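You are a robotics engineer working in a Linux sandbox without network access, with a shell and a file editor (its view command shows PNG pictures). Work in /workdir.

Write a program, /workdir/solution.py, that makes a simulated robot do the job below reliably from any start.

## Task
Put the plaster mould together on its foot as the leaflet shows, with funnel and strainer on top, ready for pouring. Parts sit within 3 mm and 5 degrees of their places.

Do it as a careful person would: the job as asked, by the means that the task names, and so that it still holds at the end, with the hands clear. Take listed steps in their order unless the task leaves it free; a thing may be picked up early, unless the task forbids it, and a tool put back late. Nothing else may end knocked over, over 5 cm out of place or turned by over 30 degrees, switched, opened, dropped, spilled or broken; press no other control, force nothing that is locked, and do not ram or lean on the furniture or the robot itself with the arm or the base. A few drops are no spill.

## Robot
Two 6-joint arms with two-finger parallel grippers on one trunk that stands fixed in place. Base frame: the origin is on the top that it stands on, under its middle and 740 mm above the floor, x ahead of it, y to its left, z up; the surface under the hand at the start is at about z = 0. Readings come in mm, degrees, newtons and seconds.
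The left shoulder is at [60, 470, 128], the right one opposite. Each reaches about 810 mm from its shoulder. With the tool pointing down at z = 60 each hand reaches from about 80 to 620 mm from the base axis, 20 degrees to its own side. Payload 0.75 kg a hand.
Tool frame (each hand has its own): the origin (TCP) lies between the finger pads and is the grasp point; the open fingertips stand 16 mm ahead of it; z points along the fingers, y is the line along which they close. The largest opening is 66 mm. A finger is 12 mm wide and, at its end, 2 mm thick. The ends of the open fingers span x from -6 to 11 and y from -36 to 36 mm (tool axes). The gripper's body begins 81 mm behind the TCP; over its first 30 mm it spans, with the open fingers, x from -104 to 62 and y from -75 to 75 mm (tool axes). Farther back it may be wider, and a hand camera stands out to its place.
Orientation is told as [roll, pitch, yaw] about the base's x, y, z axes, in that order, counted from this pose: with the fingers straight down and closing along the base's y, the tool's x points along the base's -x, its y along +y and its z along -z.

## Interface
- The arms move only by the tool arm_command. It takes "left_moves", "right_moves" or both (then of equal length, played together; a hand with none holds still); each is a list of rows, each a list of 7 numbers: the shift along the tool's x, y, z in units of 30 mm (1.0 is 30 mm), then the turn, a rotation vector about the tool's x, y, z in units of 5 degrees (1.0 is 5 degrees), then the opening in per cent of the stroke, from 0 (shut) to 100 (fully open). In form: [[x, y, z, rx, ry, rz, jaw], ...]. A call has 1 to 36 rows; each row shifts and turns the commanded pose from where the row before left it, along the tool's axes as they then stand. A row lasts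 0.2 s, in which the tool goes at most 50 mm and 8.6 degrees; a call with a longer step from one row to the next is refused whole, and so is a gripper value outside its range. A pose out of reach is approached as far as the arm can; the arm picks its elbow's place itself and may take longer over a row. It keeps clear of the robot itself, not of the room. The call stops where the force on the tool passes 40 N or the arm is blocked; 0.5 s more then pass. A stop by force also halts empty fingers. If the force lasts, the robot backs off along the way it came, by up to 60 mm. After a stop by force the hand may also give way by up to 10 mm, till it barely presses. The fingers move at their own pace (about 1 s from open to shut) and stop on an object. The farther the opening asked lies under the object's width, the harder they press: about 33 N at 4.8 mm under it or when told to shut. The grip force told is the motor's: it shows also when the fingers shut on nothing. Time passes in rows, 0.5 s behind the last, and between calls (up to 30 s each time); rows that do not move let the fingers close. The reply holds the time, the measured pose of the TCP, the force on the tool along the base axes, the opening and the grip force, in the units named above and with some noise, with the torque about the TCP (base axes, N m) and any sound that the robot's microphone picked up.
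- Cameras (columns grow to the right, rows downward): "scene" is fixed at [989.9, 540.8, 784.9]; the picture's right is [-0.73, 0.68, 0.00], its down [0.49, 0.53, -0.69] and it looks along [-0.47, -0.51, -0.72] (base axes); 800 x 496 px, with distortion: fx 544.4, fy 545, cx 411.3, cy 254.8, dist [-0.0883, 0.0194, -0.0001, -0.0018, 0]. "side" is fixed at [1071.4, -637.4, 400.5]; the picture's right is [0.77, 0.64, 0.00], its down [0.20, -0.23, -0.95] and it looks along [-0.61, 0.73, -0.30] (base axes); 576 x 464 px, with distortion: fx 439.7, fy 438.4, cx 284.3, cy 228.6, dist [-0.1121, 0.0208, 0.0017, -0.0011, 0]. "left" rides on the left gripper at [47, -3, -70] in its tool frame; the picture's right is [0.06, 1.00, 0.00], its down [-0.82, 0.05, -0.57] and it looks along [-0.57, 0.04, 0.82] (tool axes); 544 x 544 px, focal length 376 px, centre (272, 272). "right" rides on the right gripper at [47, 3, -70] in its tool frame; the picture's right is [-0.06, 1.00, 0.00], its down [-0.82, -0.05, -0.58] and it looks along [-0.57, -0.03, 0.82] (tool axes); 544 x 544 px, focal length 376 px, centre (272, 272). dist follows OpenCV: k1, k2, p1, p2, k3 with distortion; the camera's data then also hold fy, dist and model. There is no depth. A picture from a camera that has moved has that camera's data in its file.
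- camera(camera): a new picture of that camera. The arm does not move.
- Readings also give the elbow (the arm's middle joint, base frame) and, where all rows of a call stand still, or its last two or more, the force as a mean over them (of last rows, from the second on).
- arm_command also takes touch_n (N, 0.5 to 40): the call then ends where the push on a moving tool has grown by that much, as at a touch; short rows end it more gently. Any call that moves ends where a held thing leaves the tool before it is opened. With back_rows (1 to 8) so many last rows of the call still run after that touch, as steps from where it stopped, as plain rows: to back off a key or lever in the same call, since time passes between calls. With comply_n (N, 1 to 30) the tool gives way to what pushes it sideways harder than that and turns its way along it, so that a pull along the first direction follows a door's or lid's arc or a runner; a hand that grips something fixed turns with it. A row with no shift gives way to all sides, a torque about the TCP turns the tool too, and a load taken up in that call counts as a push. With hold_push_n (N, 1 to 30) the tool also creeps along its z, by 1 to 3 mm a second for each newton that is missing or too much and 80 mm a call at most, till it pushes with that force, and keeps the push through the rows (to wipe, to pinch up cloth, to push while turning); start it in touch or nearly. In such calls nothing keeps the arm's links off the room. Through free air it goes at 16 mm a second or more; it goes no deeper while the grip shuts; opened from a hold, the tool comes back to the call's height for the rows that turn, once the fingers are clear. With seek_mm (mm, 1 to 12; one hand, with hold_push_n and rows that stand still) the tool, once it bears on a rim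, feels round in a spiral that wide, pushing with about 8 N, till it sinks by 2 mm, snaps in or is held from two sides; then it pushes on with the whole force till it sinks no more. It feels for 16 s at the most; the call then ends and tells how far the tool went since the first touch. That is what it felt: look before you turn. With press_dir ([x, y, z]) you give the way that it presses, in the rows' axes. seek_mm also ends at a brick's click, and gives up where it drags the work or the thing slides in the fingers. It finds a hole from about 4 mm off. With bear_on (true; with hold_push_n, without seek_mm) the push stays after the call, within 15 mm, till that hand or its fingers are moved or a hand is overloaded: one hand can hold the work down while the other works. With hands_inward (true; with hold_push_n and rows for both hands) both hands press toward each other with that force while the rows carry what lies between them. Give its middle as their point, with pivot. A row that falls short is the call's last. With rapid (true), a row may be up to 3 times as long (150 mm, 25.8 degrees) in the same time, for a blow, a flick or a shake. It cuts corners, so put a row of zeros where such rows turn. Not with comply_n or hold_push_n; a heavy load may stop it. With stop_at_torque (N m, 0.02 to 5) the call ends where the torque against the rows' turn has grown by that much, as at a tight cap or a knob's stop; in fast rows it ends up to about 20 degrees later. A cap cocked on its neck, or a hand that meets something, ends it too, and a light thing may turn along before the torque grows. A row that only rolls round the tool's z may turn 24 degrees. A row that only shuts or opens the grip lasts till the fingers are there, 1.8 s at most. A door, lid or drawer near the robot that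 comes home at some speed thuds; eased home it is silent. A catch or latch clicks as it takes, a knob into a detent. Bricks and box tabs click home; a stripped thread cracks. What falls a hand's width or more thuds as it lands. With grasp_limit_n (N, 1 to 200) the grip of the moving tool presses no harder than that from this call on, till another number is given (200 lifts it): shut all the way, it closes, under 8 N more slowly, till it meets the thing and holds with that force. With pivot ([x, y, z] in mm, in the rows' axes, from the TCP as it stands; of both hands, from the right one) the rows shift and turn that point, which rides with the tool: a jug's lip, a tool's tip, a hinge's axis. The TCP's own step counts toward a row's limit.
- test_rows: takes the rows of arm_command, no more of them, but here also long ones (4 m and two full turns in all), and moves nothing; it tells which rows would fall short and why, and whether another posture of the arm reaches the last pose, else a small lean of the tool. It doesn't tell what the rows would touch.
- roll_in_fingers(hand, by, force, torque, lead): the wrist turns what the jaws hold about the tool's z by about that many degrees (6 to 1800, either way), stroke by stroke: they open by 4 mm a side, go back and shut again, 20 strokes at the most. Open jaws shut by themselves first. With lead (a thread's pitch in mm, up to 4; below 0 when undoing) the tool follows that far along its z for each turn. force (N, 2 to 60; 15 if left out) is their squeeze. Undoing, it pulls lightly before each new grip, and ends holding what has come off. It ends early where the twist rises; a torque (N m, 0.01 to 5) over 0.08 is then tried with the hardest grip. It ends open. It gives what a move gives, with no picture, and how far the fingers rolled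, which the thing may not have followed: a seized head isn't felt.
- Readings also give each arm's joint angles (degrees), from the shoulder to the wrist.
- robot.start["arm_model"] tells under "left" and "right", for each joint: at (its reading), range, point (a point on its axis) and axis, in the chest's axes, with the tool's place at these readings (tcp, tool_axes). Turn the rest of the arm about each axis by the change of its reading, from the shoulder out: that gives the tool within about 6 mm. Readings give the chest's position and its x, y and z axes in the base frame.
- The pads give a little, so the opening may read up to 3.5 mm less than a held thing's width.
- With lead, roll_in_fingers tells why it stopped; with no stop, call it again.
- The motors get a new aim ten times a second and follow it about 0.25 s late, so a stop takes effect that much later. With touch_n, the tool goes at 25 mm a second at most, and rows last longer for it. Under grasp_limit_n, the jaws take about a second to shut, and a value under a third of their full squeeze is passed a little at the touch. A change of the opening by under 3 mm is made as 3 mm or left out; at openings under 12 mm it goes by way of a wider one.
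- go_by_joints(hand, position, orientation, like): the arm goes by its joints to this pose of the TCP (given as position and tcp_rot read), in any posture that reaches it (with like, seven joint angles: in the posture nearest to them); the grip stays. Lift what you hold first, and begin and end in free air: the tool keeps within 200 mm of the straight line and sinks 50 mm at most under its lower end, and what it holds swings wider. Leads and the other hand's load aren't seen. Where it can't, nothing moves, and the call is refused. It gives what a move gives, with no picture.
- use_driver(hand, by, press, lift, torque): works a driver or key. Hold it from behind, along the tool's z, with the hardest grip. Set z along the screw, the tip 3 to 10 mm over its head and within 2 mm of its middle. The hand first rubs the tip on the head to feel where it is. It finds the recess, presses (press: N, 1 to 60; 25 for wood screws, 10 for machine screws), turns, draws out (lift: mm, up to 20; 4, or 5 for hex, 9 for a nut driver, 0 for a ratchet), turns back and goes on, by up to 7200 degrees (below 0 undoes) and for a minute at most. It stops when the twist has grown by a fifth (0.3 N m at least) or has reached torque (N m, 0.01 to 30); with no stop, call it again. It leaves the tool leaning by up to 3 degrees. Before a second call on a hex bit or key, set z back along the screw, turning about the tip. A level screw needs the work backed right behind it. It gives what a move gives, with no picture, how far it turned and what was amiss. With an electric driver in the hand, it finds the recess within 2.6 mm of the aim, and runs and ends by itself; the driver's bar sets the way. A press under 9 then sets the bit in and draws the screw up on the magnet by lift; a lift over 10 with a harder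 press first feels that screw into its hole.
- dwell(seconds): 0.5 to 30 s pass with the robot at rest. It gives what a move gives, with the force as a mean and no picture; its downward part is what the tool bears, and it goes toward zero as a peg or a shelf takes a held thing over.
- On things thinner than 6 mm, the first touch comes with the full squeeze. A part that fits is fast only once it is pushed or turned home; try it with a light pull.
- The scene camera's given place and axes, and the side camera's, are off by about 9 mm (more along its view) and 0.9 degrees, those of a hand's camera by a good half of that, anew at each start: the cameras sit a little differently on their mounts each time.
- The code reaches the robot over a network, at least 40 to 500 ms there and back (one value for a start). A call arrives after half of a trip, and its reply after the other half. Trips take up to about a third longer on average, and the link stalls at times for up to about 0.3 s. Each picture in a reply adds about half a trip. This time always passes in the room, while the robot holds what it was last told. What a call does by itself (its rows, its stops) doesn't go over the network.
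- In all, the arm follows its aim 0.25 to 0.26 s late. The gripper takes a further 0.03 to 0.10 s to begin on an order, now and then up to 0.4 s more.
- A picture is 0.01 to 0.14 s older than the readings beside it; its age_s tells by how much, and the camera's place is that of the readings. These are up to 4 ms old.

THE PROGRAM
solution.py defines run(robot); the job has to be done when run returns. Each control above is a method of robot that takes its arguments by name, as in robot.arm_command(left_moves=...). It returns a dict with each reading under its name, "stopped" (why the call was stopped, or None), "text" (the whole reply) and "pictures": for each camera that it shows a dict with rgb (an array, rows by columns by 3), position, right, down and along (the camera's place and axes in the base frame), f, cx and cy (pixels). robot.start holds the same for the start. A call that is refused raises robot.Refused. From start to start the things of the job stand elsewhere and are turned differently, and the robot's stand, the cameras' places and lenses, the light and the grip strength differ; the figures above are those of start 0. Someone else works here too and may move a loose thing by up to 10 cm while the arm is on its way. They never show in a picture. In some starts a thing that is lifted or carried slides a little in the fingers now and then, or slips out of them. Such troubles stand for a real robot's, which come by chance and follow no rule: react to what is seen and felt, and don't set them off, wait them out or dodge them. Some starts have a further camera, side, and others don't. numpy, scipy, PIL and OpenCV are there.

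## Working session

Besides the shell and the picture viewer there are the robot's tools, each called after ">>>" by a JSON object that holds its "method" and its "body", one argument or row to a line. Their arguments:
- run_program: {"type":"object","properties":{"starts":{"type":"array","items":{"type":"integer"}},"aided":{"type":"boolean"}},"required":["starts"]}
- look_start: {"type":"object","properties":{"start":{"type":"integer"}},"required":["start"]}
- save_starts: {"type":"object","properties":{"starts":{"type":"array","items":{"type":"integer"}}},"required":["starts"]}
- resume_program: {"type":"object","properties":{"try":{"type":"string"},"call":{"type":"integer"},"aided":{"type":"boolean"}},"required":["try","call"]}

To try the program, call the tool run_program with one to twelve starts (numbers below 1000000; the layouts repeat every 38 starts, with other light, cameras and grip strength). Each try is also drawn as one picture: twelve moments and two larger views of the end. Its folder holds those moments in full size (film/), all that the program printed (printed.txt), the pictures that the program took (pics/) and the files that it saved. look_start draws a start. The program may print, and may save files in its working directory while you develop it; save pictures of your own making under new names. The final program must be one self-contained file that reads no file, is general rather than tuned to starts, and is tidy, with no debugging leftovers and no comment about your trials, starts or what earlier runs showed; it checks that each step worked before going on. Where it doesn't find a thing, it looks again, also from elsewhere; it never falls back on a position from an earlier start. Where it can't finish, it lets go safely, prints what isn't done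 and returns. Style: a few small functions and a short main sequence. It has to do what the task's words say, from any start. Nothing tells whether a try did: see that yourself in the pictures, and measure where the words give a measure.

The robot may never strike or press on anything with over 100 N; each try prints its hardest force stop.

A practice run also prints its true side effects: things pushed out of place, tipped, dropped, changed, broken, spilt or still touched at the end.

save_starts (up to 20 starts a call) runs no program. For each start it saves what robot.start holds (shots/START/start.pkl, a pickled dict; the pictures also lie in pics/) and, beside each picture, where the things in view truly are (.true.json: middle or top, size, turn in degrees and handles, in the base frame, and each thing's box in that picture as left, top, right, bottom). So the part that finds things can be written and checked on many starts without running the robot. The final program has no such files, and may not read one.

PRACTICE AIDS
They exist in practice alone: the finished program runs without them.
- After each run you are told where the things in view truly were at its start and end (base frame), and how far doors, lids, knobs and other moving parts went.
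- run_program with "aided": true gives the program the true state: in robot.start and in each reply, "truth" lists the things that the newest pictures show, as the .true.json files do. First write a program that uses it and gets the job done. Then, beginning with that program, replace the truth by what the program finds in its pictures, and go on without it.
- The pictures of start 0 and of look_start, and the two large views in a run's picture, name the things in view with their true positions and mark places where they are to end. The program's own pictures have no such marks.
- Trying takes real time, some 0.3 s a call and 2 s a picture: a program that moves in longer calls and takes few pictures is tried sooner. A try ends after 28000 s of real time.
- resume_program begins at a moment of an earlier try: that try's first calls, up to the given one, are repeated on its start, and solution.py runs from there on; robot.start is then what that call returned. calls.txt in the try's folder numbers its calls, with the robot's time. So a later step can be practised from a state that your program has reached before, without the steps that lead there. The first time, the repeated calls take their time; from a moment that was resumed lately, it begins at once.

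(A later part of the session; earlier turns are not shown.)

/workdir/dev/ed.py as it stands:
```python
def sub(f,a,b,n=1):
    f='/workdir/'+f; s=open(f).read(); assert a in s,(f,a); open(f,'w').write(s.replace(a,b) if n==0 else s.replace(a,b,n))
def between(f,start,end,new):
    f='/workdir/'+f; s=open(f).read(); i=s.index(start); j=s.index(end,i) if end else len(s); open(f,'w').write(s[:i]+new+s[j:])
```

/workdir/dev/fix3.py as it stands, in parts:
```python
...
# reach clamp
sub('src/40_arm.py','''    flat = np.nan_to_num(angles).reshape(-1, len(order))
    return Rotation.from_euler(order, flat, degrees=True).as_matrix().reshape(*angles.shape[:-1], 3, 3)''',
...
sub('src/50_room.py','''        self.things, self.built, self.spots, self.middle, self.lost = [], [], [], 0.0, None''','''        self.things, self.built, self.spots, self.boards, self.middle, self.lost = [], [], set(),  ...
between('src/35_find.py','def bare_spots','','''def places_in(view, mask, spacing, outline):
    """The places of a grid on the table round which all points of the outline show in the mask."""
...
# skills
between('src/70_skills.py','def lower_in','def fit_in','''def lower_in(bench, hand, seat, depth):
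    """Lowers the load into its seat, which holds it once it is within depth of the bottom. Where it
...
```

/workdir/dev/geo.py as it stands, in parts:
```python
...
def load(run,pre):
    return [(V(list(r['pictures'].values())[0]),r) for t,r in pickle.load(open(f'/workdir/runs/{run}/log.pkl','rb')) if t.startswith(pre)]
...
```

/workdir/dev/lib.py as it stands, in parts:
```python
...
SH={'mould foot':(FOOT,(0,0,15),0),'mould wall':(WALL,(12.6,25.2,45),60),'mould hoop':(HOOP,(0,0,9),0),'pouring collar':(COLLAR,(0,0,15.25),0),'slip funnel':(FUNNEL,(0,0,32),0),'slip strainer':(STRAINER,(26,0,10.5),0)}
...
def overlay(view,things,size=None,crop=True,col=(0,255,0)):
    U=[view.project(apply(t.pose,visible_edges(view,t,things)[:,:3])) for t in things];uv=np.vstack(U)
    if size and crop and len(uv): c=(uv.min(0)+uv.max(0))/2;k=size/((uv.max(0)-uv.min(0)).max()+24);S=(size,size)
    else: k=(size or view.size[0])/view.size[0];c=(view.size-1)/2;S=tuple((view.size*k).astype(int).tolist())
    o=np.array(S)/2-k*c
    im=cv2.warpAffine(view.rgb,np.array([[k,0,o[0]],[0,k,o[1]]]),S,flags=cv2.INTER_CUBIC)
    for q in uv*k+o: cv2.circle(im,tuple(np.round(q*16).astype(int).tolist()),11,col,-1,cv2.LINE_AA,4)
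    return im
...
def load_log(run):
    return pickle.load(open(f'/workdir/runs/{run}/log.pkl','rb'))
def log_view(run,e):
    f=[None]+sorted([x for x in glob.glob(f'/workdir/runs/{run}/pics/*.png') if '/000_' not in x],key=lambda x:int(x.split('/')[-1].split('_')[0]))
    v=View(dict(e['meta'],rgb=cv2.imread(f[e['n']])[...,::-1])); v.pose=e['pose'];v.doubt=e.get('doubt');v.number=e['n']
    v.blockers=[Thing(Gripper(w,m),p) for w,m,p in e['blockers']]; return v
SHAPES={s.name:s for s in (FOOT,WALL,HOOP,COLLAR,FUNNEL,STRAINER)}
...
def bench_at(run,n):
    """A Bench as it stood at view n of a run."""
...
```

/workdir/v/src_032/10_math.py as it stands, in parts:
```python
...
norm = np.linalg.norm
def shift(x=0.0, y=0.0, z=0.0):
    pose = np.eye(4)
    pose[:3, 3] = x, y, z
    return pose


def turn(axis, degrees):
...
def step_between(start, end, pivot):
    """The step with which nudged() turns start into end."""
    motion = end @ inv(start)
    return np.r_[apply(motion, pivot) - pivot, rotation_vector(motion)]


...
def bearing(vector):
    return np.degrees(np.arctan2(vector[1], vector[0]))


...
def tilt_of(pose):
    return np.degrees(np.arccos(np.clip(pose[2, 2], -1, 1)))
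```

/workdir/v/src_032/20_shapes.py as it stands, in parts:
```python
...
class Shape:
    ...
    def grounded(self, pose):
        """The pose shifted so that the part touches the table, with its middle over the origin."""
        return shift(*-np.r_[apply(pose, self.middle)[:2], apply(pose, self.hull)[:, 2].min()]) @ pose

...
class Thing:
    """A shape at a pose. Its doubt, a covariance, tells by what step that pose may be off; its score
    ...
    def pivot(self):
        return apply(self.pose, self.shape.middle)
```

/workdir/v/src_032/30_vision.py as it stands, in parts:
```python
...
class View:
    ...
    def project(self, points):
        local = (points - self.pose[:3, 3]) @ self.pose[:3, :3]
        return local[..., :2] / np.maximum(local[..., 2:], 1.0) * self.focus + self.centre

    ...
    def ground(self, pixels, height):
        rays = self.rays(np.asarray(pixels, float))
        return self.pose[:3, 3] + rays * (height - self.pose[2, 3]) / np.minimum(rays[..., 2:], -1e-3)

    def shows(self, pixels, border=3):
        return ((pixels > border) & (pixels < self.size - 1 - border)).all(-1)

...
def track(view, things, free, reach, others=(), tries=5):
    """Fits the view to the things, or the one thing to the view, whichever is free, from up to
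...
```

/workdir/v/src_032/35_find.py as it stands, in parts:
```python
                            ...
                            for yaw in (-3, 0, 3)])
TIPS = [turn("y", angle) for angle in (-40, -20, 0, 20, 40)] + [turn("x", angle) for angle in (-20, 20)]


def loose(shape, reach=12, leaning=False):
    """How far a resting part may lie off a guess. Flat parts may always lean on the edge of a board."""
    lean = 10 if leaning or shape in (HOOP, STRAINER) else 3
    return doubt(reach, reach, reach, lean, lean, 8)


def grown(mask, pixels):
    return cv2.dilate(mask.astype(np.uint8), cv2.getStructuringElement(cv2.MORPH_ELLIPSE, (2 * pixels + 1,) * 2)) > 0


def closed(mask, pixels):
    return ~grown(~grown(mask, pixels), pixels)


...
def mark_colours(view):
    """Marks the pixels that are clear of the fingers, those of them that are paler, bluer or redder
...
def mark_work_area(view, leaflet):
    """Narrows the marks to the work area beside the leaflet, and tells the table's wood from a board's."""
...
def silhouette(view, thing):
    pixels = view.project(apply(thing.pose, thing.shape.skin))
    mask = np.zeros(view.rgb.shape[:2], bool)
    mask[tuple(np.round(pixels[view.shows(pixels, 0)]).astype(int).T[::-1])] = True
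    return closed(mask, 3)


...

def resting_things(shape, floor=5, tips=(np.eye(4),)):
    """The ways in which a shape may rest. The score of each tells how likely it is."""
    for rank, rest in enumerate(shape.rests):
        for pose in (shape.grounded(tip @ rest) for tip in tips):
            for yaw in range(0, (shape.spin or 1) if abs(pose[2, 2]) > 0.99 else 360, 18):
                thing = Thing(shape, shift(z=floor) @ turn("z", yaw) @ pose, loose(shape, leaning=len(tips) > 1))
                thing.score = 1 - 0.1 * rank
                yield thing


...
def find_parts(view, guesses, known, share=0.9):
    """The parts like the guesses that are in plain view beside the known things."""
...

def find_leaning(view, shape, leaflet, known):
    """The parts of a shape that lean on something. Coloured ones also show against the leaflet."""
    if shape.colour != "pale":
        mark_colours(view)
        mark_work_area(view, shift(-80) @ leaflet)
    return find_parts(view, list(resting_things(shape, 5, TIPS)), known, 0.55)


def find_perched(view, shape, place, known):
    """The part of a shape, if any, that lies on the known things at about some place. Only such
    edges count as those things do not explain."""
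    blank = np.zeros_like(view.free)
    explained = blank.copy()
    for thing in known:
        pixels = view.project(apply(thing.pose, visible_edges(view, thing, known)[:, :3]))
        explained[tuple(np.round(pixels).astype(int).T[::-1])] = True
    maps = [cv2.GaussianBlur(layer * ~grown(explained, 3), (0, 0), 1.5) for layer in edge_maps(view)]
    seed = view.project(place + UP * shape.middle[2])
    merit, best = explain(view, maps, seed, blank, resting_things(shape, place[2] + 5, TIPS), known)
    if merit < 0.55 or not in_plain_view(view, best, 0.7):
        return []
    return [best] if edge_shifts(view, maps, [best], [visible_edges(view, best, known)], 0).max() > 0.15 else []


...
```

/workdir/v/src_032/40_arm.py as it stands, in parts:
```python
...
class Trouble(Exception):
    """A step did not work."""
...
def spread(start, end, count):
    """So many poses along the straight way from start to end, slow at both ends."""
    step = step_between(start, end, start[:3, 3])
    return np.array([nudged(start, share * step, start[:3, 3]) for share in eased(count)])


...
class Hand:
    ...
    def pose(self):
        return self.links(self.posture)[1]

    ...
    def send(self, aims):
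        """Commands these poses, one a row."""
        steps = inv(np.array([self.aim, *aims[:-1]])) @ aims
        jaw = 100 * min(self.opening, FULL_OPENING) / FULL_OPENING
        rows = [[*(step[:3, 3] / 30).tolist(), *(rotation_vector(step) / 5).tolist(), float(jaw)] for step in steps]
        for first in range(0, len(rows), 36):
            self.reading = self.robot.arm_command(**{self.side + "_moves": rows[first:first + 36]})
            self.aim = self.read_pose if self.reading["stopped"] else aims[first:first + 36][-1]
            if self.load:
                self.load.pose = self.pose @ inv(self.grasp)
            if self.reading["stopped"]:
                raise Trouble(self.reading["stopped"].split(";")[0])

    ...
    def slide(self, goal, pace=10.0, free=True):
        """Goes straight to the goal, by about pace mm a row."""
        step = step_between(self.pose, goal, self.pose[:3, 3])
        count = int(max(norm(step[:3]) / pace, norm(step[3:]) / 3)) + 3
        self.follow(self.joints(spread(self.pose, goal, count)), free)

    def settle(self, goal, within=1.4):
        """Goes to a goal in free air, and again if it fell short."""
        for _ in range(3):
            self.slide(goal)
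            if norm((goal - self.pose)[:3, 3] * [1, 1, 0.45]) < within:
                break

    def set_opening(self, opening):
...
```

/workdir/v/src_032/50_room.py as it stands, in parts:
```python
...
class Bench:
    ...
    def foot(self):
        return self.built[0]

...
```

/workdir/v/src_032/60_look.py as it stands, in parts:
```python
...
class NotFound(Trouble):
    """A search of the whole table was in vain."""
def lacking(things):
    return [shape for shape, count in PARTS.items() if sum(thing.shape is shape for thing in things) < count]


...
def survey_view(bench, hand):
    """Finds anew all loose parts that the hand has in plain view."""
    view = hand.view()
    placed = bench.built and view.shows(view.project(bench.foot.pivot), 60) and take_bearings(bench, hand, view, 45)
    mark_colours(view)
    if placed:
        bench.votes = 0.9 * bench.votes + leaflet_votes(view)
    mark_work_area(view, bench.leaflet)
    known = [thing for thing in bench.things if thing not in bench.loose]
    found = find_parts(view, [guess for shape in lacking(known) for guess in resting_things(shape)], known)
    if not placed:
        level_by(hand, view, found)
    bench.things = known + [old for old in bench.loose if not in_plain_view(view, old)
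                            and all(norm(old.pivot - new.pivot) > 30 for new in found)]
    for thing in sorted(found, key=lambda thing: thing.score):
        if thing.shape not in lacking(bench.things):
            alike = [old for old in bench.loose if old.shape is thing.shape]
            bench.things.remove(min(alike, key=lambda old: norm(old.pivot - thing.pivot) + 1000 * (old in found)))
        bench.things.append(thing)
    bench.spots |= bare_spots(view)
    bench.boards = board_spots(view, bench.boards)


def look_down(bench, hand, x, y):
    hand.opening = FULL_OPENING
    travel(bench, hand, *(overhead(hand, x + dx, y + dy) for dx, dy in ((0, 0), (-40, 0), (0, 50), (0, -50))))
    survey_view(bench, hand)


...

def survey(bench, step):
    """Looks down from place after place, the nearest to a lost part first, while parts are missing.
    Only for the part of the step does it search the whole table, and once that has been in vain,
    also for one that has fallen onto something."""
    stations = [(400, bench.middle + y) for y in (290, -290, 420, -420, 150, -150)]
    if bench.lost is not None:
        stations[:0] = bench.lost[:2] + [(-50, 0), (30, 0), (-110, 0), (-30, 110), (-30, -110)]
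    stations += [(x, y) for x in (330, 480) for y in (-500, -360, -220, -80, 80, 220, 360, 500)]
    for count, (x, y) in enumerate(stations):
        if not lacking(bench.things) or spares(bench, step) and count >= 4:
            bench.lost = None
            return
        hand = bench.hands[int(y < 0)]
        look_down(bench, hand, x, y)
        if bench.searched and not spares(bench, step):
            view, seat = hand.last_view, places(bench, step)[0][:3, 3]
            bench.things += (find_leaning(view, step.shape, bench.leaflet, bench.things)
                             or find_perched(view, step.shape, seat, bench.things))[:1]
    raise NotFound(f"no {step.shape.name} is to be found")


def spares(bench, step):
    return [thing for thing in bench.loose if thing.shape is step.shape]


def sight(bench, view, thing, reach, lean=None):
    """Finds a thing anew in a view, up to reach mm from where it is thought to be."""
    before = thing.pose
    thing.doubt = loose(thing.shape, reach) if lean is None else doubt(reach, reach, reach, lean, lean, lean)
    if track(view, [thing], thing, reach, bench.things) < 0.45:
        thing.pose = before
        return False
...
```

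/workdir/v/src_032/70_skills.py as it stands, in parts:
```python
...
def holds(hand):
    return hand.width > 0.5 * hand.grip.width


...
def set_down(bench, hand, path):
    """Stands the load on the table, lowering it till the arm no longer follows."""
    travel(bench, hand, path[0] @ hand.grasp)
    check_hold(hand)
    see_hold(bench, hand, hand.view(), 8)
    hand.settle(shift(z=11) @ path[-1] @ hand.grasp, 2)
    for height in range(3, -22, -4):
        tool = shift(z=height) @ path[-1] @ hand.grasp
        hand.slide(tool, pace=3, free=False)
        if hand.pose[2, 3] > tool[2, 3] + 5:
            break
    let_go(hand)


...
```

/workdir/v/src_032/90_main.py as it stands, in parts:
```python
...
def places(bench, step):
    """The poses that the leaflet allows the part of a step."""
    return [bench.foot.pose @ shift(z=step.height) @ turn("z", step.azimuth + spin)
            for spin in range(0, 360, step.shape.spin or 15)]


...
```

View /workdir/v/m.png

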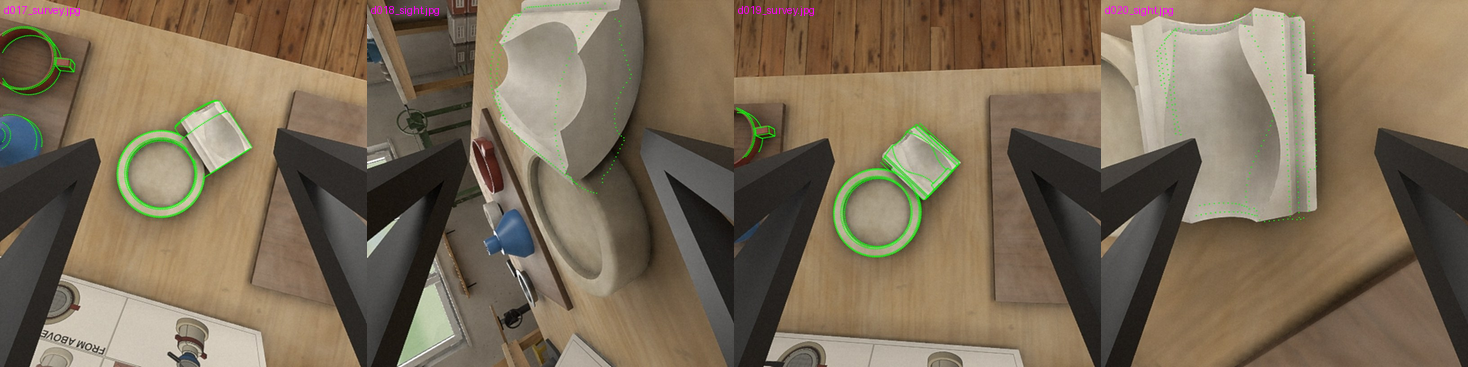

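```bash
cd /workdir && cat src/20_shapes.py src/30_vision.py
```

```text
# ---------------------------------------------------------------- shapes of the parts

def line(start, end, spacing=2.5):
    """Points along an edge, each followed by the edge's direction."""
    start, end = np.array(start, float), np.array(end, float)
    count = max(1, round(norm(end - start) / spacing))
    points = start + (end - start) * (np.arange(count)[:, None] + 0.5) / count
    return np.hstack([points, np.tile(unit(end - start), (count, 1))])


def ring(radius, z, half_angle):
    count = round(np.radians(2 * half_angle) * radius / 2.5)
    angle = np.radians(half_angle) * ((2 * np.arange(count) + 1) / count - 1)
    cos, sin = np.cos(angle), np.sin(angle)
    return np.column_stack([radius * cos, radius * sin, z + 0 * cos, -sin, cos, 0 * cos])


def box_edges(low, high):
    corners = [np.where([k & 1, k & 2, k & 4], high, low) for k in range(8)]
    return [line(corners[k], corners[k | bit]) for k in range(8) for bit in (1, 2, 4) if not k & bit]


def thinned(points, spacing):
    return points[np.unique(np.round(points / spacing), axis=0, return_index=True)[1]]


class Shape:
    """A turned part: its (radius, height) profile, the corners of it that show as rings, and
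    the stretches of it that show as an outline. Lugs and handles are boxes. spin is the turn after
    which it looks the same (0: any), and rests are the tilts at which it can lie."""

    def __init__(self, name, colour, profile, rings, sides, boxes=(), lines=(), half_angle=180, spin=0, rests=(0,)):
        self.name, self.colour, self.half_angle, self.spin = name, colour, half_angle, spin
        self.profile, self.sides, self.boxes = np.array(profile, float), sides, np.array(boxes, float)
        self.fixed_edges = np.vstack([ring(*profile[i], half_angle) for i in rings] + list(lines)
                                     + [edge for box in boxes for edge in box_edges(*box)])
        rims = [ring(r, z, half_angle)[:, :3] for r, z in profile if r > 1]
        self.hull = np.vstack(rims + [self.fixed_edges[:, :3]])
        outline = np.vstack([line((*a, 0), (*b, 0))[:, :2] for a, b in zip(profile, profile[1:] + profile[:1])])
        self.skin = np.vstack([ring(r, z, half_angle)[:, :3] for r, z in outline if r > 1]
                              + [np.mgrid[[slice(a, b, 2) for a, b in zip(*box)]].reshape(3, -1).T for box in boxes])
        self.sparse, self.dense = thinned(self.hull, 19), thinned(self.hull, 7)
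        self.middle = (self.hull.min(0) + self.hull.max(0)) / 2
        self.radius = norm(self.hull - self.middle, axis=1).max()
        self.rests = [self.grounded(turn("y", angle)) for angle in rests]
        section = np.zeros((400, 300), np.uint8)
        cv2.fillPoly(section, [np.round((self.profile + [0, 2]) * 64).astype(np.int32)], 1, shift=4)
        self.depth = cv2.distanceTransform(section, cv2.DIST_L2, 3) / 4

    def grounded(self, pose):
        """The pose shifted so that the part touches the table, with its middle over the origin."""
        return shift(*-np.r_[apply(pose, self.middle)[:2], apply(pose, self.hull)[:, 2].min()]) @ pose

    def contains(self, points):
        x, y, z = np.moveaxis(points, -1, 0)
        radius = np.hypot(x, y)
        rows, columns = np.clip(z * 4 + 8.5, 0, 399).astype(int), np.minimum(radius * 4 + 0.5, 299).astype(int)
        inside = self.depth[rows, columns] > 0.45
        if self.half_angle < 180:
            key = np.maximum(0, 3.1 - 0.8 * abs(radius - KEY_RADIUS))
            inside &= 0.866 * x - 0.5 * abs(y) > 0.45 - np.sign(y) * key
        for low, high in self.boxes:
            inside |= ((points > low + 0.3) & (points < high - 0.3)).all(-1)
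        return inside

    def edges(self, eye):
        """The fixed edges, and the outline of the round faces as seen from the eye."""
        found = [self.fixed_edges]
        for i in self.sides:
            (r0, z0), (r1, z1) = self.profile[i], self.profile[i + 1]
            cos = (r0 - (r1 - r0) / (z1 - z0) * (z0 - eye[2])) / max(np.hypot(eye[0], eye[1]), 1e-6)
            for sign in (-1, 1) if abs(cos) < 1 else ():
                angle = wrap(bearing(eye) + sign * np.degrees(np.arccos(cos)))
                if abs(angle) < self.half_angle:
                    found.append(line(*apply(turn("z", angle), [(r0, 0, z0), (r1, 0, z1)])))
        return np.vstack(found)


KEY_RADIUS = 40.8
WALL_PROFILE = [(50.85, 0), (50.85, 66.2), (46.87, 66.2), (46.87, 88.1), (44.85, 90.1), (23.2, 90.1), (20.9, 88),
                (20.9, 83.1), (16.4, 83.1), (16.3, 76), (17.5, 70), (20.3, 62), (24.3, 55), (28.3, 48),
                (31, 42), (32.1, 36), (31.7, 30), (30.3, 22), (27.9, 15), (23.3, 7), (17.7, 0)]


def wall_face_edges(side, key_width):
    """The edges of one joint face of a wall: its groove (side -1) or its tongue (side 1)."""
    def at(radius, z, height=0.0):
        return apply(turn("z", 60 * side), (radius, height - 0.15 * side, z))

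    inner, outer = KEY_RADIUS - key_width, KEY_RADIUS + key_width
    outline = WALL_PROFILE[:4], [(inner, 90)] + WALL_PROFILE[5:] + [(inner, 0), (inner, 90)]
    edges = [line(at(*a), at(*b)) for chain in outline for a, b in zip(chain, chain[1:])]
    edges += [line(at(KEY_RADIUS, 0, 3.1), at(KEY_RADIUS, 90, 3.1)), line(at(outer, 0), at(outer, 66))]
    return edges + [line(at(r, z), at(KEY_RADIUS, z, 3.1)) for r in (inner, outer) for z in (0, 90)]


FOOT = Shape("foot", "pale", [(0, 0), (64.4, 0), (65.9, 1.7), (65.9, 27.9), (64.2, 30.2), (53.85, 30), (51.8, 28),
                              (51.8, 20.1), (0, 20.1)], rings=[2, 3, 4, 5, 6, 7], sides=[2])
WALL = Shape("wall", "pale", WALL_PROFILE, rings=[0, 1, 2, 3, 4, 5, 8, 20], sides=[0, 2], half_angle=59.8,
             lines=wall_face_edges(-1, 4.2) + wall_face_edges(1, 3.8), spin=360, rests=(0, 90, -90))
HOOP = Shape("hoop", "red", [(48.1, 0.1), (50.33, 0.1), (50.33, 18.1), (48.1, 18)], rings=[0, 1, 2, 3], sides=[1],
             boxes=[((50.2, -6.2, 2), (72.6, 6.2, 16.5)), ((-72.6, -6.2, 2), (-50.2, 6.2, 16.5))], spin=180)
COLLAR = Shape("collar", "pale", [(14.3, 0), (19.3, 0), (20, 6.7), (28.9, 6.7), (28.9, 29.7), (28.35, 31), (15.5, 30.9),
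                                  (14.3, 29.5)], rings=[0, 1, 3, 4, 5, 6], sides=[3], rests=(0, 90, 180))
FUNNEL = Shape("funnel", "blue", [(9.55, 0), (11.8, 0), (13.2, 4), (13.2, 19.8), (20.6, 19.8), (40.55, 49.3),
                                  (40.6, 64), (37.5, 64.1), (37.5, 51), (18.5, 23), (9.55, 22)],
               rings=[0, 1, 3, 4, 5, 6, 7], sides=[1, 2, 4, 5], rests=(180, 59, 0))
STRAINER = Shape("strainer", "pale", [(0, 0), (34.75, 0), (34.75, 11), (43.08, 11), (43.08, 14), (32.38, 14),
                                      (31.9, 1.15), (0, 1.15)], rings=[1, 3, 4, 5, 6], sides=[1], spin=360,
                 boxes=[((42.9, -5.9, 13.2), (92, 5.9, 21))], rests=(0, 175))


class Gripper:
    """The room that a gripper takes at some opening, in its tool frame."""
    middle, radius = np.array([0.0, 0.0, -70.0]), 150.0

    def __init__(self, width, margin):
        self.width, self.margin = width, margin

    def contains(self, points):
        x, y, z = np.moveaxis(points, -1, 0)
        back, out, margin = 16 - z, abs(y) - self.width / 2, self.margin
        finger = ((back > -margin) & (back < 100) & (out > -margin) & (out < np.minimum(2 + 0.45 * back, 34) + margin)
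                  & (x > -1.4 - 0.36 * back - margin) & (x < np.minimum(8.7 + 0.21 * back, 22) + margin))
        knuckle = (z < -30) & (z > -85) & (out > -margin) & (out < 34 + margin) & (x > 0) & (x < 24 + margin)
        body = (z < -78) & (abs(y) < np.where(z > -112, 70, 35)) & (abs(x + 5) < 35)
        return finger | knuckle | body


class Thing:
    """A shape at a pose. Its doubt, a covariance, tells by what step that pose may be off; its score
    what share of its edge points in view were found; its step where it is built in."""

    def __init__(self, shape, pose, doubt=None):
        self.shape, self.pose, self.doubt = shape, pose, doubt
        self.score, self.seen, self.step = 0.0, 0, None

    @property
    def pivot(self):
        return apply(self.pose, self.shape.middle)


# ---------------------------------------------------------------- fitting shapes to pictures

EDGE_VARIANCE = 2.0


class View:
    """A picture without distortion, and the pose of its camera (x right, y down, z along)."""

    def __init__(self, picture):
        self.rgb = np.ascontiguousarray(picture["rgb"])
        self.focus = np.array([picture["f"], picture.get("fy", picture["f"])], float)
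        self.centre = np.array([picture["cx"], picture["cy"]]) - 0.5
        if "dist" in picture:
            lens = np.array([[self.focus[0], 0, self.centre[0]], [0, self.focus[1], self.centre[1]], [0, 0, 1]])
            self.rgb = cv2.undistort(self.rgb, lens, np.array(picture["dist"], float))
        left, _, right = np.linalg.svd(np.column_stack([picture[axis] for axis in ("right", "down", "along")]))
        self.pose = make_pose(left @ right, picture["position"])
        self.size = np.array(self.rgb.shape[1::-1])
        self.smooth = cv2.GaussianBlur(self.rgb.astype(np.float32), (0, 0), 0.75)
        self.grain = max(0.5, float(np.median(abs(np.diff(self.smooth, axis=1)))))
        self.blockers, self.cache = [], {}
        self.expected = self.slope = self.doubt = self.doubt_left = None
        self.grid = self.free = self.in_area = self.masks = self.purple = self.wood = self.table = self.board = None

    @property
    def pivot(self):
        return self.pose[:3, 3]

    def project(self, points):
        local = (points - self.pose[:3, 3]) @ self.pose[:3, :3]
        return local[..., :2] / np.maximum(local[..., 2:], 1.0) * self.focus + self.centre

    def rays(self, pixels):
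        return np.insert((pixels - self.centre) / self.focus, 2, 1.0, axis=-1) @ self.pose[:3, :3].T

    def ground(self, pixels, height):
        rays = self.rays(np.asarray(pixels, float))
        return self.pose[:3, 3] + rays * (height - self.pose[2, 3]) / np.minimum(rays[..., 2:], -1e-3)

    def shows(self, pixels, border=3):
        return ((pixels > border) & (pixels < self.size - 1 - border)).all(-1)

    def trace(self, pose, edges):
        """Where edges at this pose lie in the picture, and the picture's directions across them."""
        pixels = self.project(apply(pose, edges[:, :3]))
        along = self.project(apply(pose, edges[:, :3] + 0.1 * edges[:, 3:])) - pixels
        return pixels, unit(along)[:, ::-1] * [-1, 1]

    def sample(self, pixels, across, offsets, sideways=0.0):
        spots = (pixels + across[:, ::-1] * [-sideways, sideways])[:, None] + across[:, None] * offsets[:, None]
        spots = spots.astype(np.float32)
        return cv2.remap(self.smooth, spots[..., 0], spots[..., 1], cv2.INTER_CUBIC, borderMode=cv2.BORDER_REPLICATE)

    def steps_across(self, pixels, across, span):
        """The offsets at which the colour steps, within span of each pixel, and how clearly (0 to 1)."""
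        offsets = np.arange(-span - 1, span + 1.1, 0.5)
        colours = sum(self.sample(pixels, across, offsets, sideways) for sideways in (-1.3, 0, 1.3)) / 3
        slope = norm(colours[:, 2:] - colours[:, :-2], axis=2) / 1.73
        where, strength = peaks(slope, offsets[1:-1])
        return where, np.clip((strength - 1.5 * self.grain) / (5 + 2 * self.grain), 0, 3) ** 0.5


def peaks(curves, offsets):
    """The refined place and the height of each local maximum; the height is 0 elsewhere."""
    before, here, after = curves[:, :-2], curves[:, 1:-1], curves[:, 2:]
    fine = 0.5 * (before - after) / np.minimum(before - 2 * here + after, -1e-6)
    return (offsets[1:-1] + np.clip(fine, -0.5, 0.5) * (offsets[1] - offsets[0]),
            np.where((here > before) & (here >= after), here, 0))


def hidden(points, eye, blockers):
    """Which of the points the blockers hide from the eye."""
    result = np.zeros(len(points), bool)
    for blocker in blockers:
        shape, local = blocker.shape, inv(blocker.pose)
        starts, end = apply(local, points), apply(local, eye)
        ways = unit(end - starts)
        nearest = ((shape.middle - starts) * ways).sum(1)
        half = np.sqrt(np.maximum(shape.radius ** 2 - ((shape.middle - starts) ** 2).sum(1) + nearest ** 2, 0))
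        first, last = np.maximum(nearest - half, 0.8), np.minimum(nearest + half, norm(end - starts, axis=1) - 8)
        test = np.flatnonzero((last > first) & ~result)
        if len(test):
            along = np.linspace(first[test], last[test], 110, axis=1, dtype=np.float32)[..., None]
            spots = starts[test, None].astype(np.float32) + ways[test, None].astype(np.float32) * along
            result[test] = shape.contains(spots).any(1)
    return result


def grippers_in(view):
    return [Thing(blocker.shape, view.pose @ blocker.pose) for blocker in view.blockers]


def visible_edges(view, thing, others=(), every=1):
    eye = view.pose[:3, 3]
    edges = thing.shape.edges(apply(inv(thing.pose), eye))[::every]
    points = apply(thing.pose, edges[:, :3])
    not_end_on = abs(((edges[:, 3:] @ thing.pose[:3, :3].T) * unit(eye - points)).sum(1)) < 0.93
    keep = not_end_on & view.shows(view.project(points))
    blockers = [thing] + [other for other in others if other is not thing] + grippers_in(view)
    return edges[keep][~hidden(points[keep], eye, blockers)]


def edge_equations(view, thing, edges, span):
    """The colour steps near each edge point, and how the point moves in the picture with a
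    small shift of the thing or a turn of it about the origin."""
    pixels, across = view.trace(thing.pose, edges)
    points = apply(thing.pose, edges[:, :3])
    local = (points - view.pose[:3, 3]) @ view.pose[:3, :3]
    pull = across * view.focus / local[:, 2:]
    pull = np.column_stack([pull, -(pull * local[:, :2]).sum(1) / local[:, 2]]) @ view.pose[:3, :3].T
    where, clear = view.steps_across(pixels, across, span)
    return points, pull, where, clear * view.shows(pixels)[:, None]


def adjust(views, things, spans, free, priors=None, edges=None, others=()):
    """Moves the free ones of the views and things till the edges lie on the pictures, looking spans
    pixels far, round by round. Each thing's score becomes the share of its edges that were found.
    Gives the doubt that is left."""
    priors = priors or [item.pose for item in free]
    edges = edges or [[visible_edges(view, thing, [*things, *others]) for thing in things] for view in views]
    pairs = [(v, t, e) for v, row in zip(views, edges) for t, e in zip(things, row) if len(e) > 5]
    stiffness = EDGE_VARIANCE * inv(block_diag(*[item.doubt for item in free]))
    for thing in things:
        thing.score, thing.seen = 0.0, 0
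    if not pairs:
        return EDGE_VARIANCE * inv(stiffness)
    for span in spans:
        blocks = []
        for view, thing, seen in pairs:
            points, pull, where, clear = edge_equations(view, thing, seen, span)
            signs = [(item is thing) - (item is view) for item in free]
            slope = np.hstack([sign * np.hstack([pull, np.radians(np.cross(points - item.pivot, pull))])
                               for sign, item in zip(signs, free)])
            blocks.append((slope, where, clear, np.full(len(points), things.index(thing))))
        slope, where, clear, owner = (np.concatenate(column) for column in zip(*blocks))
        drift = np.concatenate([step_between(prior, item.pose, item.pivot) for prior, item in zip(priors, free)])
        step, rows = np.zeros(len(drift)), np.arange(len(slope))
        for width in np.array([0.6, 0.45, 0.33, 0.25]) * span:
            misses = where - (slope @ step)[:, None]
            best = (clear / (1 + (misses / (1.5 * width)) ** 2)).argmax(1)
            miss, found = misses[rows, best], np.minimum(clear[rows, best], 1)
            weighted = slope.T * (found / (1 + (miss / width) ** 2) ** 2 / max(1.0, width) ** 2)
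            step = np.linalg.solve(weighted @ slope + stiffness, weighted @ where[rows, best] - stiffness @ drift)
        for k, item in enumerate(free):
            item.pose = nudged(item.pose, step[6 * k:6 * k + 6], item.pivot)
    for k, thing in enumerate(things):
        thing.seen = (owner == k).sum()
        thing.score = float((found * np.exp(-miss ** 2))[owner == k].sum() / max(30, thing.seen))
    return EDGE_VARIANCE * inv(weighted @ slope + stiffness)


def edge_maps(view):
    """For each of eight directions, how clearly the colour steps that way at each pixel."""
    if "edges" not in view.cache:
        blurred = cv2.GaussianBlur(view.smooth, (0, 0), 0.8)
        dx, dy = cv2.Sobel(blurred, -1, 1, 0) / 8, cv2.Sobel(blurred, -1, 0, 1) / 8
        total = np.sqrt((dx ** 2 + dy ** 2).mean(2)) + 1e-6
        clear = np.clip((total - view.grain) / (4 + view.grain), 0, 1.5) ** 0.7
        maps = [np.sqrt(((dx * np.cos(a) + dy * np.sin(a)) ** 2).mean(2)) / total for a in np.arange(8) * np.pi / 8]
        view.cache["edges"] = [(clear * share ** 6).astype(np.float32) for share in maps]
    return view.cache["edges"]


def sum_of_shifts(maps, pixels, reach):
    """The mean of maps[k] at pixels[k] + shift, for all shifts up to reach."""
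    total = np.zeros((2 * reach + 1, 2 * reach + 1), np.float32)
    for layer, (x, y) in zip(maps, np.round(pixels).astype(int) - reach):
        window = layer[max(y, 0):max(y + 2 * reach + 1, 0), max(x, 0):max(x + 2 * reach + 1, 0)]
        total[max(-y, 0):max(-y, 0) + window.shape[0], max(-x, 0):max(-x, 0) + window.shape[1]] += window
    return total / max(len(pixels), 1)


def edge_shifts(view, maps, things, edges, reach):
    """How well the things' edges lie on the picture, for all shifts up to reach."""
    pixels, across = (np.vstack(x) for x in zip(*[view.trace(t.pose, e) for t, e in zip(things, edges)]))
    directions = np.round(np.arctan2(across[:, 1], across[:, 0]) * 8 / np.pi).astype(int) % 8
    return sum_of_shifts([maps[k] for k in directions], pixels, reach)


def sideways_step(view, point, pixels):
    """The shift that moves a point by so many pixels in the picture."""
    depth = (point - view.pose[:3, 3]) @ view.pose[:3, 2]
    return view.pose[:3, :2] @ (pixels / view.focus * depth)


def steps_within(limit, spacing):
    return np.arange(-int(limit / spacing), int(limit / spacing) + 1) * spacing


def turned_poses(thing, pose):
    """The pose, and others spun or tipped from it as far as the thing's doubt makes likely."""
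    tip, _, spin = np.sqrt(thing.doubt.diagonal()[3:])
    spun = [pose @ turn("z", angle) for angle in steps_within(1.6 * spin * bool(thing.shape.spin), 4)]
    tips = [np.r_[0, 0, 0, apply(turn("z", way), (1.5 * tip, 0, 0))] for way in range(0, 360 * (tip > 6), 60)]
    return spun + [nudged(pose, step, apply(pose, thing.shape.middle)) for step in tips]


def track(view, things, free, reach, others=(), tries=5):
    """Fits the view to the things, or the one thing to the view, whichever is free, from up to
    reach mm off. Gives the share of the edges that were found."""
    prior, sign = free.pose, -1 if free is view else 1
    edges = [visible_edges(view, thing, [*things, *others]) for thing in things]
    counts = np.array([len(seen) for seen in edges])
    if counts.sum() < 20:
        return 0.0
    centre = np.vstack([apply(t.pose, e[:, :3]) for t, e in zip(things, edges)]).mean(0)
    distance, guesses = norm(centre - view.pivot), []
    pixels = int(min(110, reach * view.focus[0] / distance) + 2)
    for depth in steps_within(min(reach, 24), distance / 25):
        for turned in [prior] if free is view else turned_poses(free, prior):
            free.pose = shift(*(depth * unit(centre - view.pivot))) @ turned
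            scores = edge_shifts(view, edge_maps(view), things, [seen[::2] for seen in edges], pixels)
            _, best, _, place = cv2.minMaxLoc(cv2.GaussianBlur(scores, (0, 0), 1.5))
            guesses.append((best, shift(*sign * sideways_step(view, centre, np.subtract(place, pixels))) @ free.pose))
    results, guesses = [], [pose for _, pose in sorted(guesses, key=lambda guess: -guess[0])[:tries]]
    for free.pose, spans in [(prior, (4, 3, 2))] + [(pose, (9, 6, 4, 3, 2)) for pose in (prior, *guesses)]:
        adjust([view], things, spans, [free], [prior], [edges])
        results.append((counts @ [thing.score for thing in things], free.pose))
    free.pose = max(results, key=lambda result: result[0])[1]
    view.doubt_left = adjust([view], things, (4, 3, 2, 2), [free], [prior], others=others)
    return counts @ [thing.score for thing in things] / counts.sum()


FINGER_EDGES = [((8.85, 2.19, 15), (13.93, 12.88, -10)), ((-0.37, -0.09, 15.8), (7.13, -0.09, 15.8)),
                ((-1.87, 0.1, 14), (-16.01, 4.04, -25))]


def fit_mount(view, mount, width):
    """The camera's true pose in the tool frame, from the outline of the dark fingers in its
    picture, and the share of that outline found."""
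    sides = [np.vstack([line(*np.add(ends, (0, width / 2, 0)) * (1, side, 1), 1.0) for ends in FINGER_EDGES])
             for side in (-1, 1)]
    cores = np.repeat([(4, -width / 2 - 2, 0), (4, width / 2 + 2, 0)], len(sides[0]), axis=0)
    edges, fingers, stiffness = np.vstack(sides), Thing(None, np.eye(4)), np.array([4, 4, 6, 0.4, 0.4, 0.4]) ** -2
    view.pose, rows = mount, np.arange(len(edges))
    for span in (50, 35, 25, 15, 10, 6, 4, 3):
        pixels, across = view.trace(fingers.pose, edges)
        outward = np.sign(((pixels - view.project(cores)) * across).sum(1))[:, None]
        offsets = np.arange(-span - 3, span + 3.1, 0.5)
        grey = view.sample(pixels, across * outward, offsets).mean(2)
        where, rise = peaks((grey[:, 7:-5] - grey[:, 5:-7]) * (grey[:, :-12] < 90), offsets[6:-6])
        best = (rise * np.exp(-0.5 * (where / span) ** 2)).argmax(1)
        target, found = where[rows, best], (rise[rows, best] > 4) & view.shows(pixels)
        points, pull = edge_equations(view, fingers, edges, 1)[:2]
        slope = -outward * np.hstack([pull, np.radians(np.cross(points - view.pose[:3, 3], pull))])
        drift, step = step_between(mount, view.pose, view.pose[:3, 3]), np.zeros(6)
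        for _ in range(5):
            weight = found / ((span / 5) ** 2 + (target - slope @ step) ** 2)
            step = np.linalg.solve((slope.T * weight) @ slope + np.diag(stiffness),
                                   (slope.T * weight) @ target - stiffness * drift)
        view.pose = nudged(view.pose, step, view.pose[:3, 3])
    return view.pose, np.mean(found & (abs(target - slope @ step) < 0.7))
```

```bash
cd /workdir && python - <<'E'
import sys; sys.path.insert(0,'dev')
from ed import *
sub('src/70_skills.py','return hand.width > 0.5 * hand.grip.width','return hand.width > max(0.6, hand.grip.width / 2 - 2)')
sub('src/40_arm.py','''        """Commands these poses, one a row."""
''','''        """Commands these poses, one a row. The way to the first takes more rows if it is long."""
        lead = step_between(self.aim, aims[0], self.aim[:3, 3])
        aims = np.vstack([spread(self.aim, aims[0], int(max(norm(lead[:3]) / 28, norm(lead[3:]) / 5)) + 1), aims[1:]])
''')
sub('src/70_skills.py','''    hand.settle(shift(z=11) @ path[-1] @ hand.grasp, 2)
''','''    hand.settle(shift(z=11) @ path[-1] @ hand.grasp, 2)
    if hand.load.pose[2, 3] > path[-1][2, 3] + 21:
        bench.spots -= {spot for spot in bench.spots if norm((hand.load.pivot - spot)[:2]) < 70}
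        raise Trouble(f"something lies where the {hand.load.shape.name} is to stand")
''')
sub('src/40_arm.py','''        """Goes to a goal in free air, and again if it fell short."""
        for _ in range(3):
            self.slide(goal)
            if norm((goal - self.pose)[:3, 3] * [1, 1, 0.45]) < within:
                break
''','''        """Goes to a goal in free air, and again if it fell a little short."""
        for attempt in range(3):
            self.slide(goal)
            if not within < norm((goal - self.pose)[:3, 3] * [1, 1, 0.45]) < (7 if attempt else np.inf):
                break
''')
E
grep -n "settle" src/*.py; cat dev/cover.py; cat dev/t47.py | head -30
```

```text
src/40_arm.py:136:    def settle(self, goal, within=1.4):
src/60_look.py:154:def measure(bench, unsettled):
src/60_look.py:155:    """Fits the mould's parts to the last view from each hand. All but the unsettled ones are known
src/60_look.py:158:    parts = [thing for thing in bench.built[1:] if thing not in unsettled] + unsettled
src/60_look.py:160:        thing.doubt = doubt(2, 2, 2, 2, 2, 2) if thing in unsettled else doubt(1.3, 1.3, 0.3, 0.2, 0.2, 1.5)
src/70_skills.py:27:        hand.settle(thing.pose @ stage)
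src/70_skills.py:56:    hand.settle(shift(z=11) @ path[-1] @ hand.grasp, 2)
src/70_skills.py:90:        hand.settle(goal @ hand.grasp)
from lib import *
class Rb: pass
def scene(seed):
    g=np.random.default_rng(seed); s=int(g.choice([0,1,3,27,28,29,32,33,5,7]))
    rb=Rb();rb.start=start(s);b=Bench(rb);TR=truth(s);T=tthings(TR,True);b.things=T
    b.built=[t for t in T if t.shape is FOOT];b.foot.pose=shift(*b.foot.pose[:3,3]);b.middle=m=b.foot.pose[1,3]
    l=[t for t in TR if 'leaflet' in t['name']][0]; b.votes=-norm(LEAFLET_GUESSES[:,:2,3]-(l['centre'][0]+96.5,l['centre'][1]),axis=1)-abs(LEAFLET_GUESSES[:,1,0])
    onb=lambda x,y,e=0:(abs(x-495)<120+e)&(abs(abs(y-m)-290)<160+e)
    b.boards={(x,y,0) for x in range(340,661,10) for y in range(-560,561,10) if onb(x,y)}
    for h in b.hands:
        p=home(h);h.reading=dict(h.reading);h.reading[h.side+'_position']=p[:3,3];h.reading[h.side+'_tcp_rot']=Rotation.from_matrix(p[:3,:3]*[-1,1,-1]).as_euler('xyz',degrees=True)
    W=sorted([t for t in T if t.shape is WALL],key=lambda t:norm(t.pivot-b.foot.pivot)); k=int(g.integers(3))
    for t,st in zip(W[:k],STEPS): t.pose=paths_to(b,st)[0][-1];t.step=st;b.built.append(t)
    w=W[k]; up=g.random()<0.6 if seed<1000 else seed<2000
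    while True:
        x,y=(g.uniform(310,600),m+g.uniform(-200,100)) if g.random()<0.6 else (g.uniform(300,630),m+g.uniform(-500,-130))
        if 1500<=seed<2000 or seed>=2500: x,y=apply(shift(470,m)@turn('z',g.uniform(0,360)),(g.uniform(100,150),0,0))[:2]
        P=shift(x,y)@turn('z',g.uniform(0,360))@WALL.rests[1 if up else 2]; H=apply(P,WALL.skin); low=H[H[:,2]<2.5]
        if onb(*low[:,:2].T).mean()>0.8: P=shift(z=10)@P; H=apply(P,WALL.skin)
        if (onb(*H[:,:2].T)&(H[:,2]<9.5)).any() or H[:,0].min()<b.leaflet[0,3]: continue
        if any(t is not w and t.shape.contains(apply(inv(t.pose),H)).any() for t in T): continue
        break
    w.pose=P
    def spots():
        O=np.vstack([apply(t.pose,t.shape.hull)[::5,:2] for t in T])
        b.spots={(x,y,0) for x in range(340,661,20) for y in range(-560,561,20) if not onb(x,y,47) and x>b.leaflet[0,3]+55-100*(abs(y-m)>290) and norm(O-(x,y),axis=1).min()>47}
    spots(); return b,w,STEPS[k],up,k,spots,g,onb
def solve(seed):
    b,w,st,up,k,spots,g,onb=scene(seed); P=paths_to(b,st); out=[]; p0=w.pivot.round(),round(bearing(w.pose[:3,2]))
    for n in range(4):
        r=plan(b,w,P)
        if not r.hand: out.append('none'); break
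        out.append('%s %s %.1f'%(r.kind,r.hand.side[0],r.cost))
        if r.kind!='shove': break
        new=shift(*g.normal(0,4,2))@r.path[20]; H=apply(new,WALL.skin)
        if (onb(*H[:,:2].T)&(H[:,2]<8)).mean()>0.1 or any(t is not w and t.shape.contains(apply(inv(t.pose),H)).mean()>0.02 for t in b.things): out.append('BUMP')
        if H[:,2].min()>8 and onb(*H[H[:,2]<12.5][:,:2].T).mean()<0.4: new=shift(z=-10)@new
        w.pose=new; spots()
    ok=out[-1].split()[0] in('seat','table','air') and r.cost<DEAD_END_COST
    return seed,ok,up,k,b.middle,p0,out
if __name__=='__main__':
    from multiprocessing import Pool
    seeds=range(int(sys.argv[1]),int(sys.argv[2])) if len(sys.argv)==3 else list(map(int,sys.argv[2:]))
    R=Pool(2).map(solve,seeds,1)
    for r in R:
        if not r[1] or 'BUMP' in r[-1] or len(sys.argv)!=3: print(r[0],'ok' if r[1] else 'FAIL','up' if r[2] else 'down','built',r[3],'m',r[4],r[5][0]-(470,r[4],0),r[5][1],r[6])
    for up in (True,False): print('up' if up else 'down',sum(r[1] for r in R if r[2]==up),'/',sum(r[2]==up for r in R),'shoved',sum('shove' in r[6][0] for r in R if r[2]==up))
from cover import *
for seed in map(int,sys.argv[1:]):
    b,w,st,up,k,spots,g,onb=scene(seed); G=[x for x in GRIPS[WALL] if not x.seats]; out=[]
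    for h in b.hands:
        far=np.array([[0,0,9000,0.]]); lift=[from_above(w.pose)]
        a=grip_costs(h,WALL,lift,G,far)[0]; c=grip_costs(h,WALL,lift,G,surroundings(b,w,h))[0]
        J=h.joints(w.pose@np.array([x.pose for x in G[:-4]])); m=np.minimum(J-JOINT_RANGE[0],JOINT_RANGE[1]-J); i=m.min(1).argmax()
        out.append('%s reach %d clear %d best q %s'%(h.side[0],np.isfinite(a).sum(),np.isfinite(c).sum(),J[i].round()))
    near=min((norm((t.pivot-w.pivot)[:2]),t.shape.name) for t in b.things if t is not w)
    print(seed,w.pivot.round(),round(bearing(w.pose[:3,2])),'%.0f %s'%near,*out)
```

```bash
cd /workdir && python - <<'E'
import sys; sys.path.insert(0,'dev')
from ed import *
# tipped guesses are a little less likely than level ones
sub('src/35_find.py','''TIPS = [turn("y", angle) for angle in (-40, -20, 0, 20, 40)] + [turn("x", angle) for angle in (-20, 20)]
''','''TIPS = [turn("y", angle) for angle in (0, -40, -20, 20, 40)] + [turn("x", angle) for angle in (-20, 20)]
''')
sub('src/35_find.py','''def resting_things(shape, floor=5, tips=(np.eye(4),)):
    """The ways in which a shape may rest. The score of each tells how likely it is."""
    for rank, rest in enumerate(shape.rests):
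        for pose in (shape.grounded(tip @ rest) for tip in tips):
            for yaw in range(0, (shape.spin or 1) if abs(pose[2, 2]) > 0.99 else 360, 18):
                thing = Thing(shape, shift(z=floor) @ turn("z", yaw) @ pose, loose(shape, leaning=len(tips) > 1))
                thing.score = 1 - 0.1 * rank
                yield thing
''','''def resting_things(shape, floor=5, leaning=False):
    """The ways in which a shape may rest, or also lean. The score of each tells how likely it is."""
    for rank, rest in enumerate(shape.rests):
        for tip in TIPS if leaning else TIPS[:1]:
            pose, tipped = shape.grounded(tip @ rest), tip is not TIPS[0]
            for yaw in range(0, (shape.spin or 1) if abs(pose[2, 2]) > 0.99 else 360, 18):
                thing = Thing(shape, shift(z=floor) @ turn("z", yaw) @ pose, loose(shape, leaning=tipped))
                thing.score = 1 - 0.1 * rank - 0.06 * tipped
                yield thing
''')
sub('src/35_find.py','list(resting_things(shape, 5, TIPS))','list(resting_things(shape, leaning=True))')
sub('src/35_find.py','resting_things(shape, place[2] + 5, TIPS)','resting_things(shape, place[2] + 5, True)')
sub('src/35_find.py','''def find_leaning(view''','''def unexplained(view, things):
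    """The place of the largest patch of colour that is none of the things, if there is one."""
    left = closed(np.any(list(view.masks.values()), 0), 3)
    for thing in things:
        left &= ~grown(closed(silhouette(view, thing), 50), 18)
    _, depth, _, seed = cv2.minMaxLoc(cv2.distanceTransform(np.pad(left, 1).astype(np.uint8), cv2.DIST_L2, 3))
    return [view.ground(seed, 20)] if depth > 10 else []


def find_leaning(view''')
sub('src/60_look.py','''    found = find_parts(view, [guess for shape in lacking(known) for guess in resting_things(shape)], known)
''','''    elusive = lacking(bench.things) if bench.setbacks > 1 else []
    guesses = [guess for shape in lacking(known) for guess in resting_things(shape, leaning=shape in elusive)]
    found = find_parts(view, guesses, known)
''')
between('src/60_look.py','def survey(bench, step):','def spares(','''def survey(bench, step):
    """Looks down from place after place while parts are missing: first near a lost one and at what
    may be it. Only for the part of the step does it search the whole table, and once that has been
    in vain, also for one that has fallen onto something."""
    stations, hints = [(400, bench.middle + y) for y in (290, -290, 420, -420, 150, -150)], []
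    if bench.lost is not None:
        stations[:0] = bench.lost[:2] + [(-50, 0), (30, 0), (-110, 0), (-30, 110), (-30, -110)]
    stations += [(x, y) for x in (330, 480) for y in (-500, -360, -220, -80, 80, 220, 360, 500)]
    for count, (x, y) in enumerate(stations):
        if not lacking(bench.things) or spares(bench, step) and count >= 4 + len(hints):
            bench.lost = None
            return
        hand = bench.hands[int(y < 0)]
        look_down(bench, hand, x, y)
        view, seat = hand.last_view, places(bench, step)[0][:3, 3]
        if bench.searched and not spares(bench, step):
            bench.things += (find_leaning(view, step.shape, bench.leaflet, bench.things)
                             or find_perched(view, step.shape, seat, bench.things))[:1]
        for hint in unexplained(view, bench.things) if bench.lost is not None and lacking(bench.things) else ():
            bench.spots -= spots_near(bench, hint, 100)
            if len(hints) < 4 and all(norm(hint - old) > 40 for old in hints):
                hints.append(hint)
                stations.insert(count + 1, hint[:2] - (60, 0))
    raise NotFound(f"no {step.shape.name} is to be found")


def spots_near(bench, place, distance):
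    return {spot for spot in bench.spots if norm((place - spot)[:2]) < distance}


''')
sub('src/70_skills.py','bench.spots -= {spot for spot in bench.spots if norm((hand.load.pivot - spot)[:2]) < 70}','bench.spots -= spots_near(bench, hand.load.pivot, 70)')
E
sed -n '/^def survey(/,/^def sight/p' src/60_look.py | tail -14; cat > dev/t53.py <<'E'
# offline: survey fit with leaning guesses; unexplained blobs
from lib import *
run,shape=sys.argv[1],SHAPES[sys.argv[2]]; ims=[]
L=load_log(run)
for n in map(int,sys.argv[3:]):
    b=bench_at(run,n); e=L[n-1]; v=log_view(run,e); t0=time.time()
    l=[t for x in L for t in x['truth'] if 'leaflet' in t['name']][0]
    placed=v.shows(v.project(b.foot.pivot),60) and track(v,b.built,v,45,b.things)
    mark_colours(v); mark_work_area(v,shift(*l['centre'][:2])@turn('z',l['yaw']-90)@shift(96.5))
    print(n,'hint',unexplained(v,b.things))
    for lean in (False,True):
        F=find_parts(v,list(resting_things(shape,leaning=lean)),b.built)
        print(n,lean,[(r.pivot.round(),round(tilt_of(r.pose)),round(bearing(r.pose[:3,2])),r.pose[2,:2].round(2),round(r.score,2)) for r in F],'%.0fs'%(time.time()-t0),flush=True)
    print('   true',[(t['centre'],t['tilt']) for t in e['truth'] if t['name'] in SH and SH[t['name']][0] is shape][:3])
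    ims.append(overlay(v,F[:1] or b.built[:1],360,True))
cv2.imwrite('/workdir/v/m.png',np.hstack(ims[:4])[...,::-1])
E
cd dev; python t53.py 032_start216 wall 39 41 & python t53.py 032_start212 wall 17 19 21 23; wait
```

```text
                hints.append(hint)
                stations.insert(count + 1, hint[:2] - (60, 0))
    raise NotFound(f"no {step.shape.name} is to be found")


def spots_near(bench, place, distance):
    return {spot for spot in bench.spots if norm((place - spot)[:2]) < distance}


def spares(bench, step):
    return [thing for thing in bench.loose if thing.shape is step.shape]


def sight(bench, view, thing, reach, lean=None):
39 hint [array([346.06, -49.69,  20.  ])]
39 False [] 2s
17 hint [array([541.74, -99.39,  20.  ])]
17 False [(array([539., -74.,  32.]), 89, 47, array([ 1.  , -0.01]), 0.6)] 3s
39 True [] 8s
17 True [(array([543., -78.,  23.]), 89, 47, array([-0.95,  0.33]), 0.84)] 10s
   true [([569.0, -300.0, 55.0], 0), ([359.0, -55.0, 25.0], 82), ([394.0, -247.0, 55.0], 0)]
41 hint [array([366.88, -52.45,  20.  ])]
41 False [] 3s
   true [([520.0, -416.0, 55.0], 0), ([546.0, -76.0, 24.0], 90), ([397.0, -353.0, 55.0], 0)]
19 hint [array([561.51, -76.65,  20.  ])]
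19 False [(array([544., -78.,  17.]), 91, -133, array([-1.  , -0.06]), 0.56)] 2s
41 True [] 10s
   true [([569.0, -300.0, 55.0], 0), ([359.0, -55.0, 25.0], 82), ([394.0, -247.0, 55.0], 0)]
19 True [(array([543., -79.,  24.]), 90, 47, array([-0.95,  0.32]), 0.83)] 9s
   true [([520.0, -416.0, 55.0], 0), ([546.0, -76.0, 24.0], 90), ([397.0, -353.0, 55.0], 0)]
21 hint [array([561.54, -76.91,  20.  ])]
21 False [(array([536., -72.,  33.]), 91, 137, array([1.  , 0.02]), 0.61)] 3s
21 True [(array([543., -79.,  24.]), 90, 47, array([-0.95,  0.32]), 0.83)] 8s
   true [([520.0, -416.0, 55.0], 0), ([546.0, -76.0, 24.0], 90), ([397.0, -353.0, 55.0], 0)]
23 hint [array([561.99, -76.  ,  20.  ])]
23 False [(array([544., -79.,  17.]), 90, -133, array([-1.  , -0.05]), 0.55)] 2s
23 True [(array([543., -79.,  24.]), 90, 47, array([-0.95,  0.32]), 0.84)] 8s
   true [([520.0, -416.0, 55.0], 0), ([546.0, -76.0, 24.0], 90), ([397.0, -353.0, 55.0], 0)]
```

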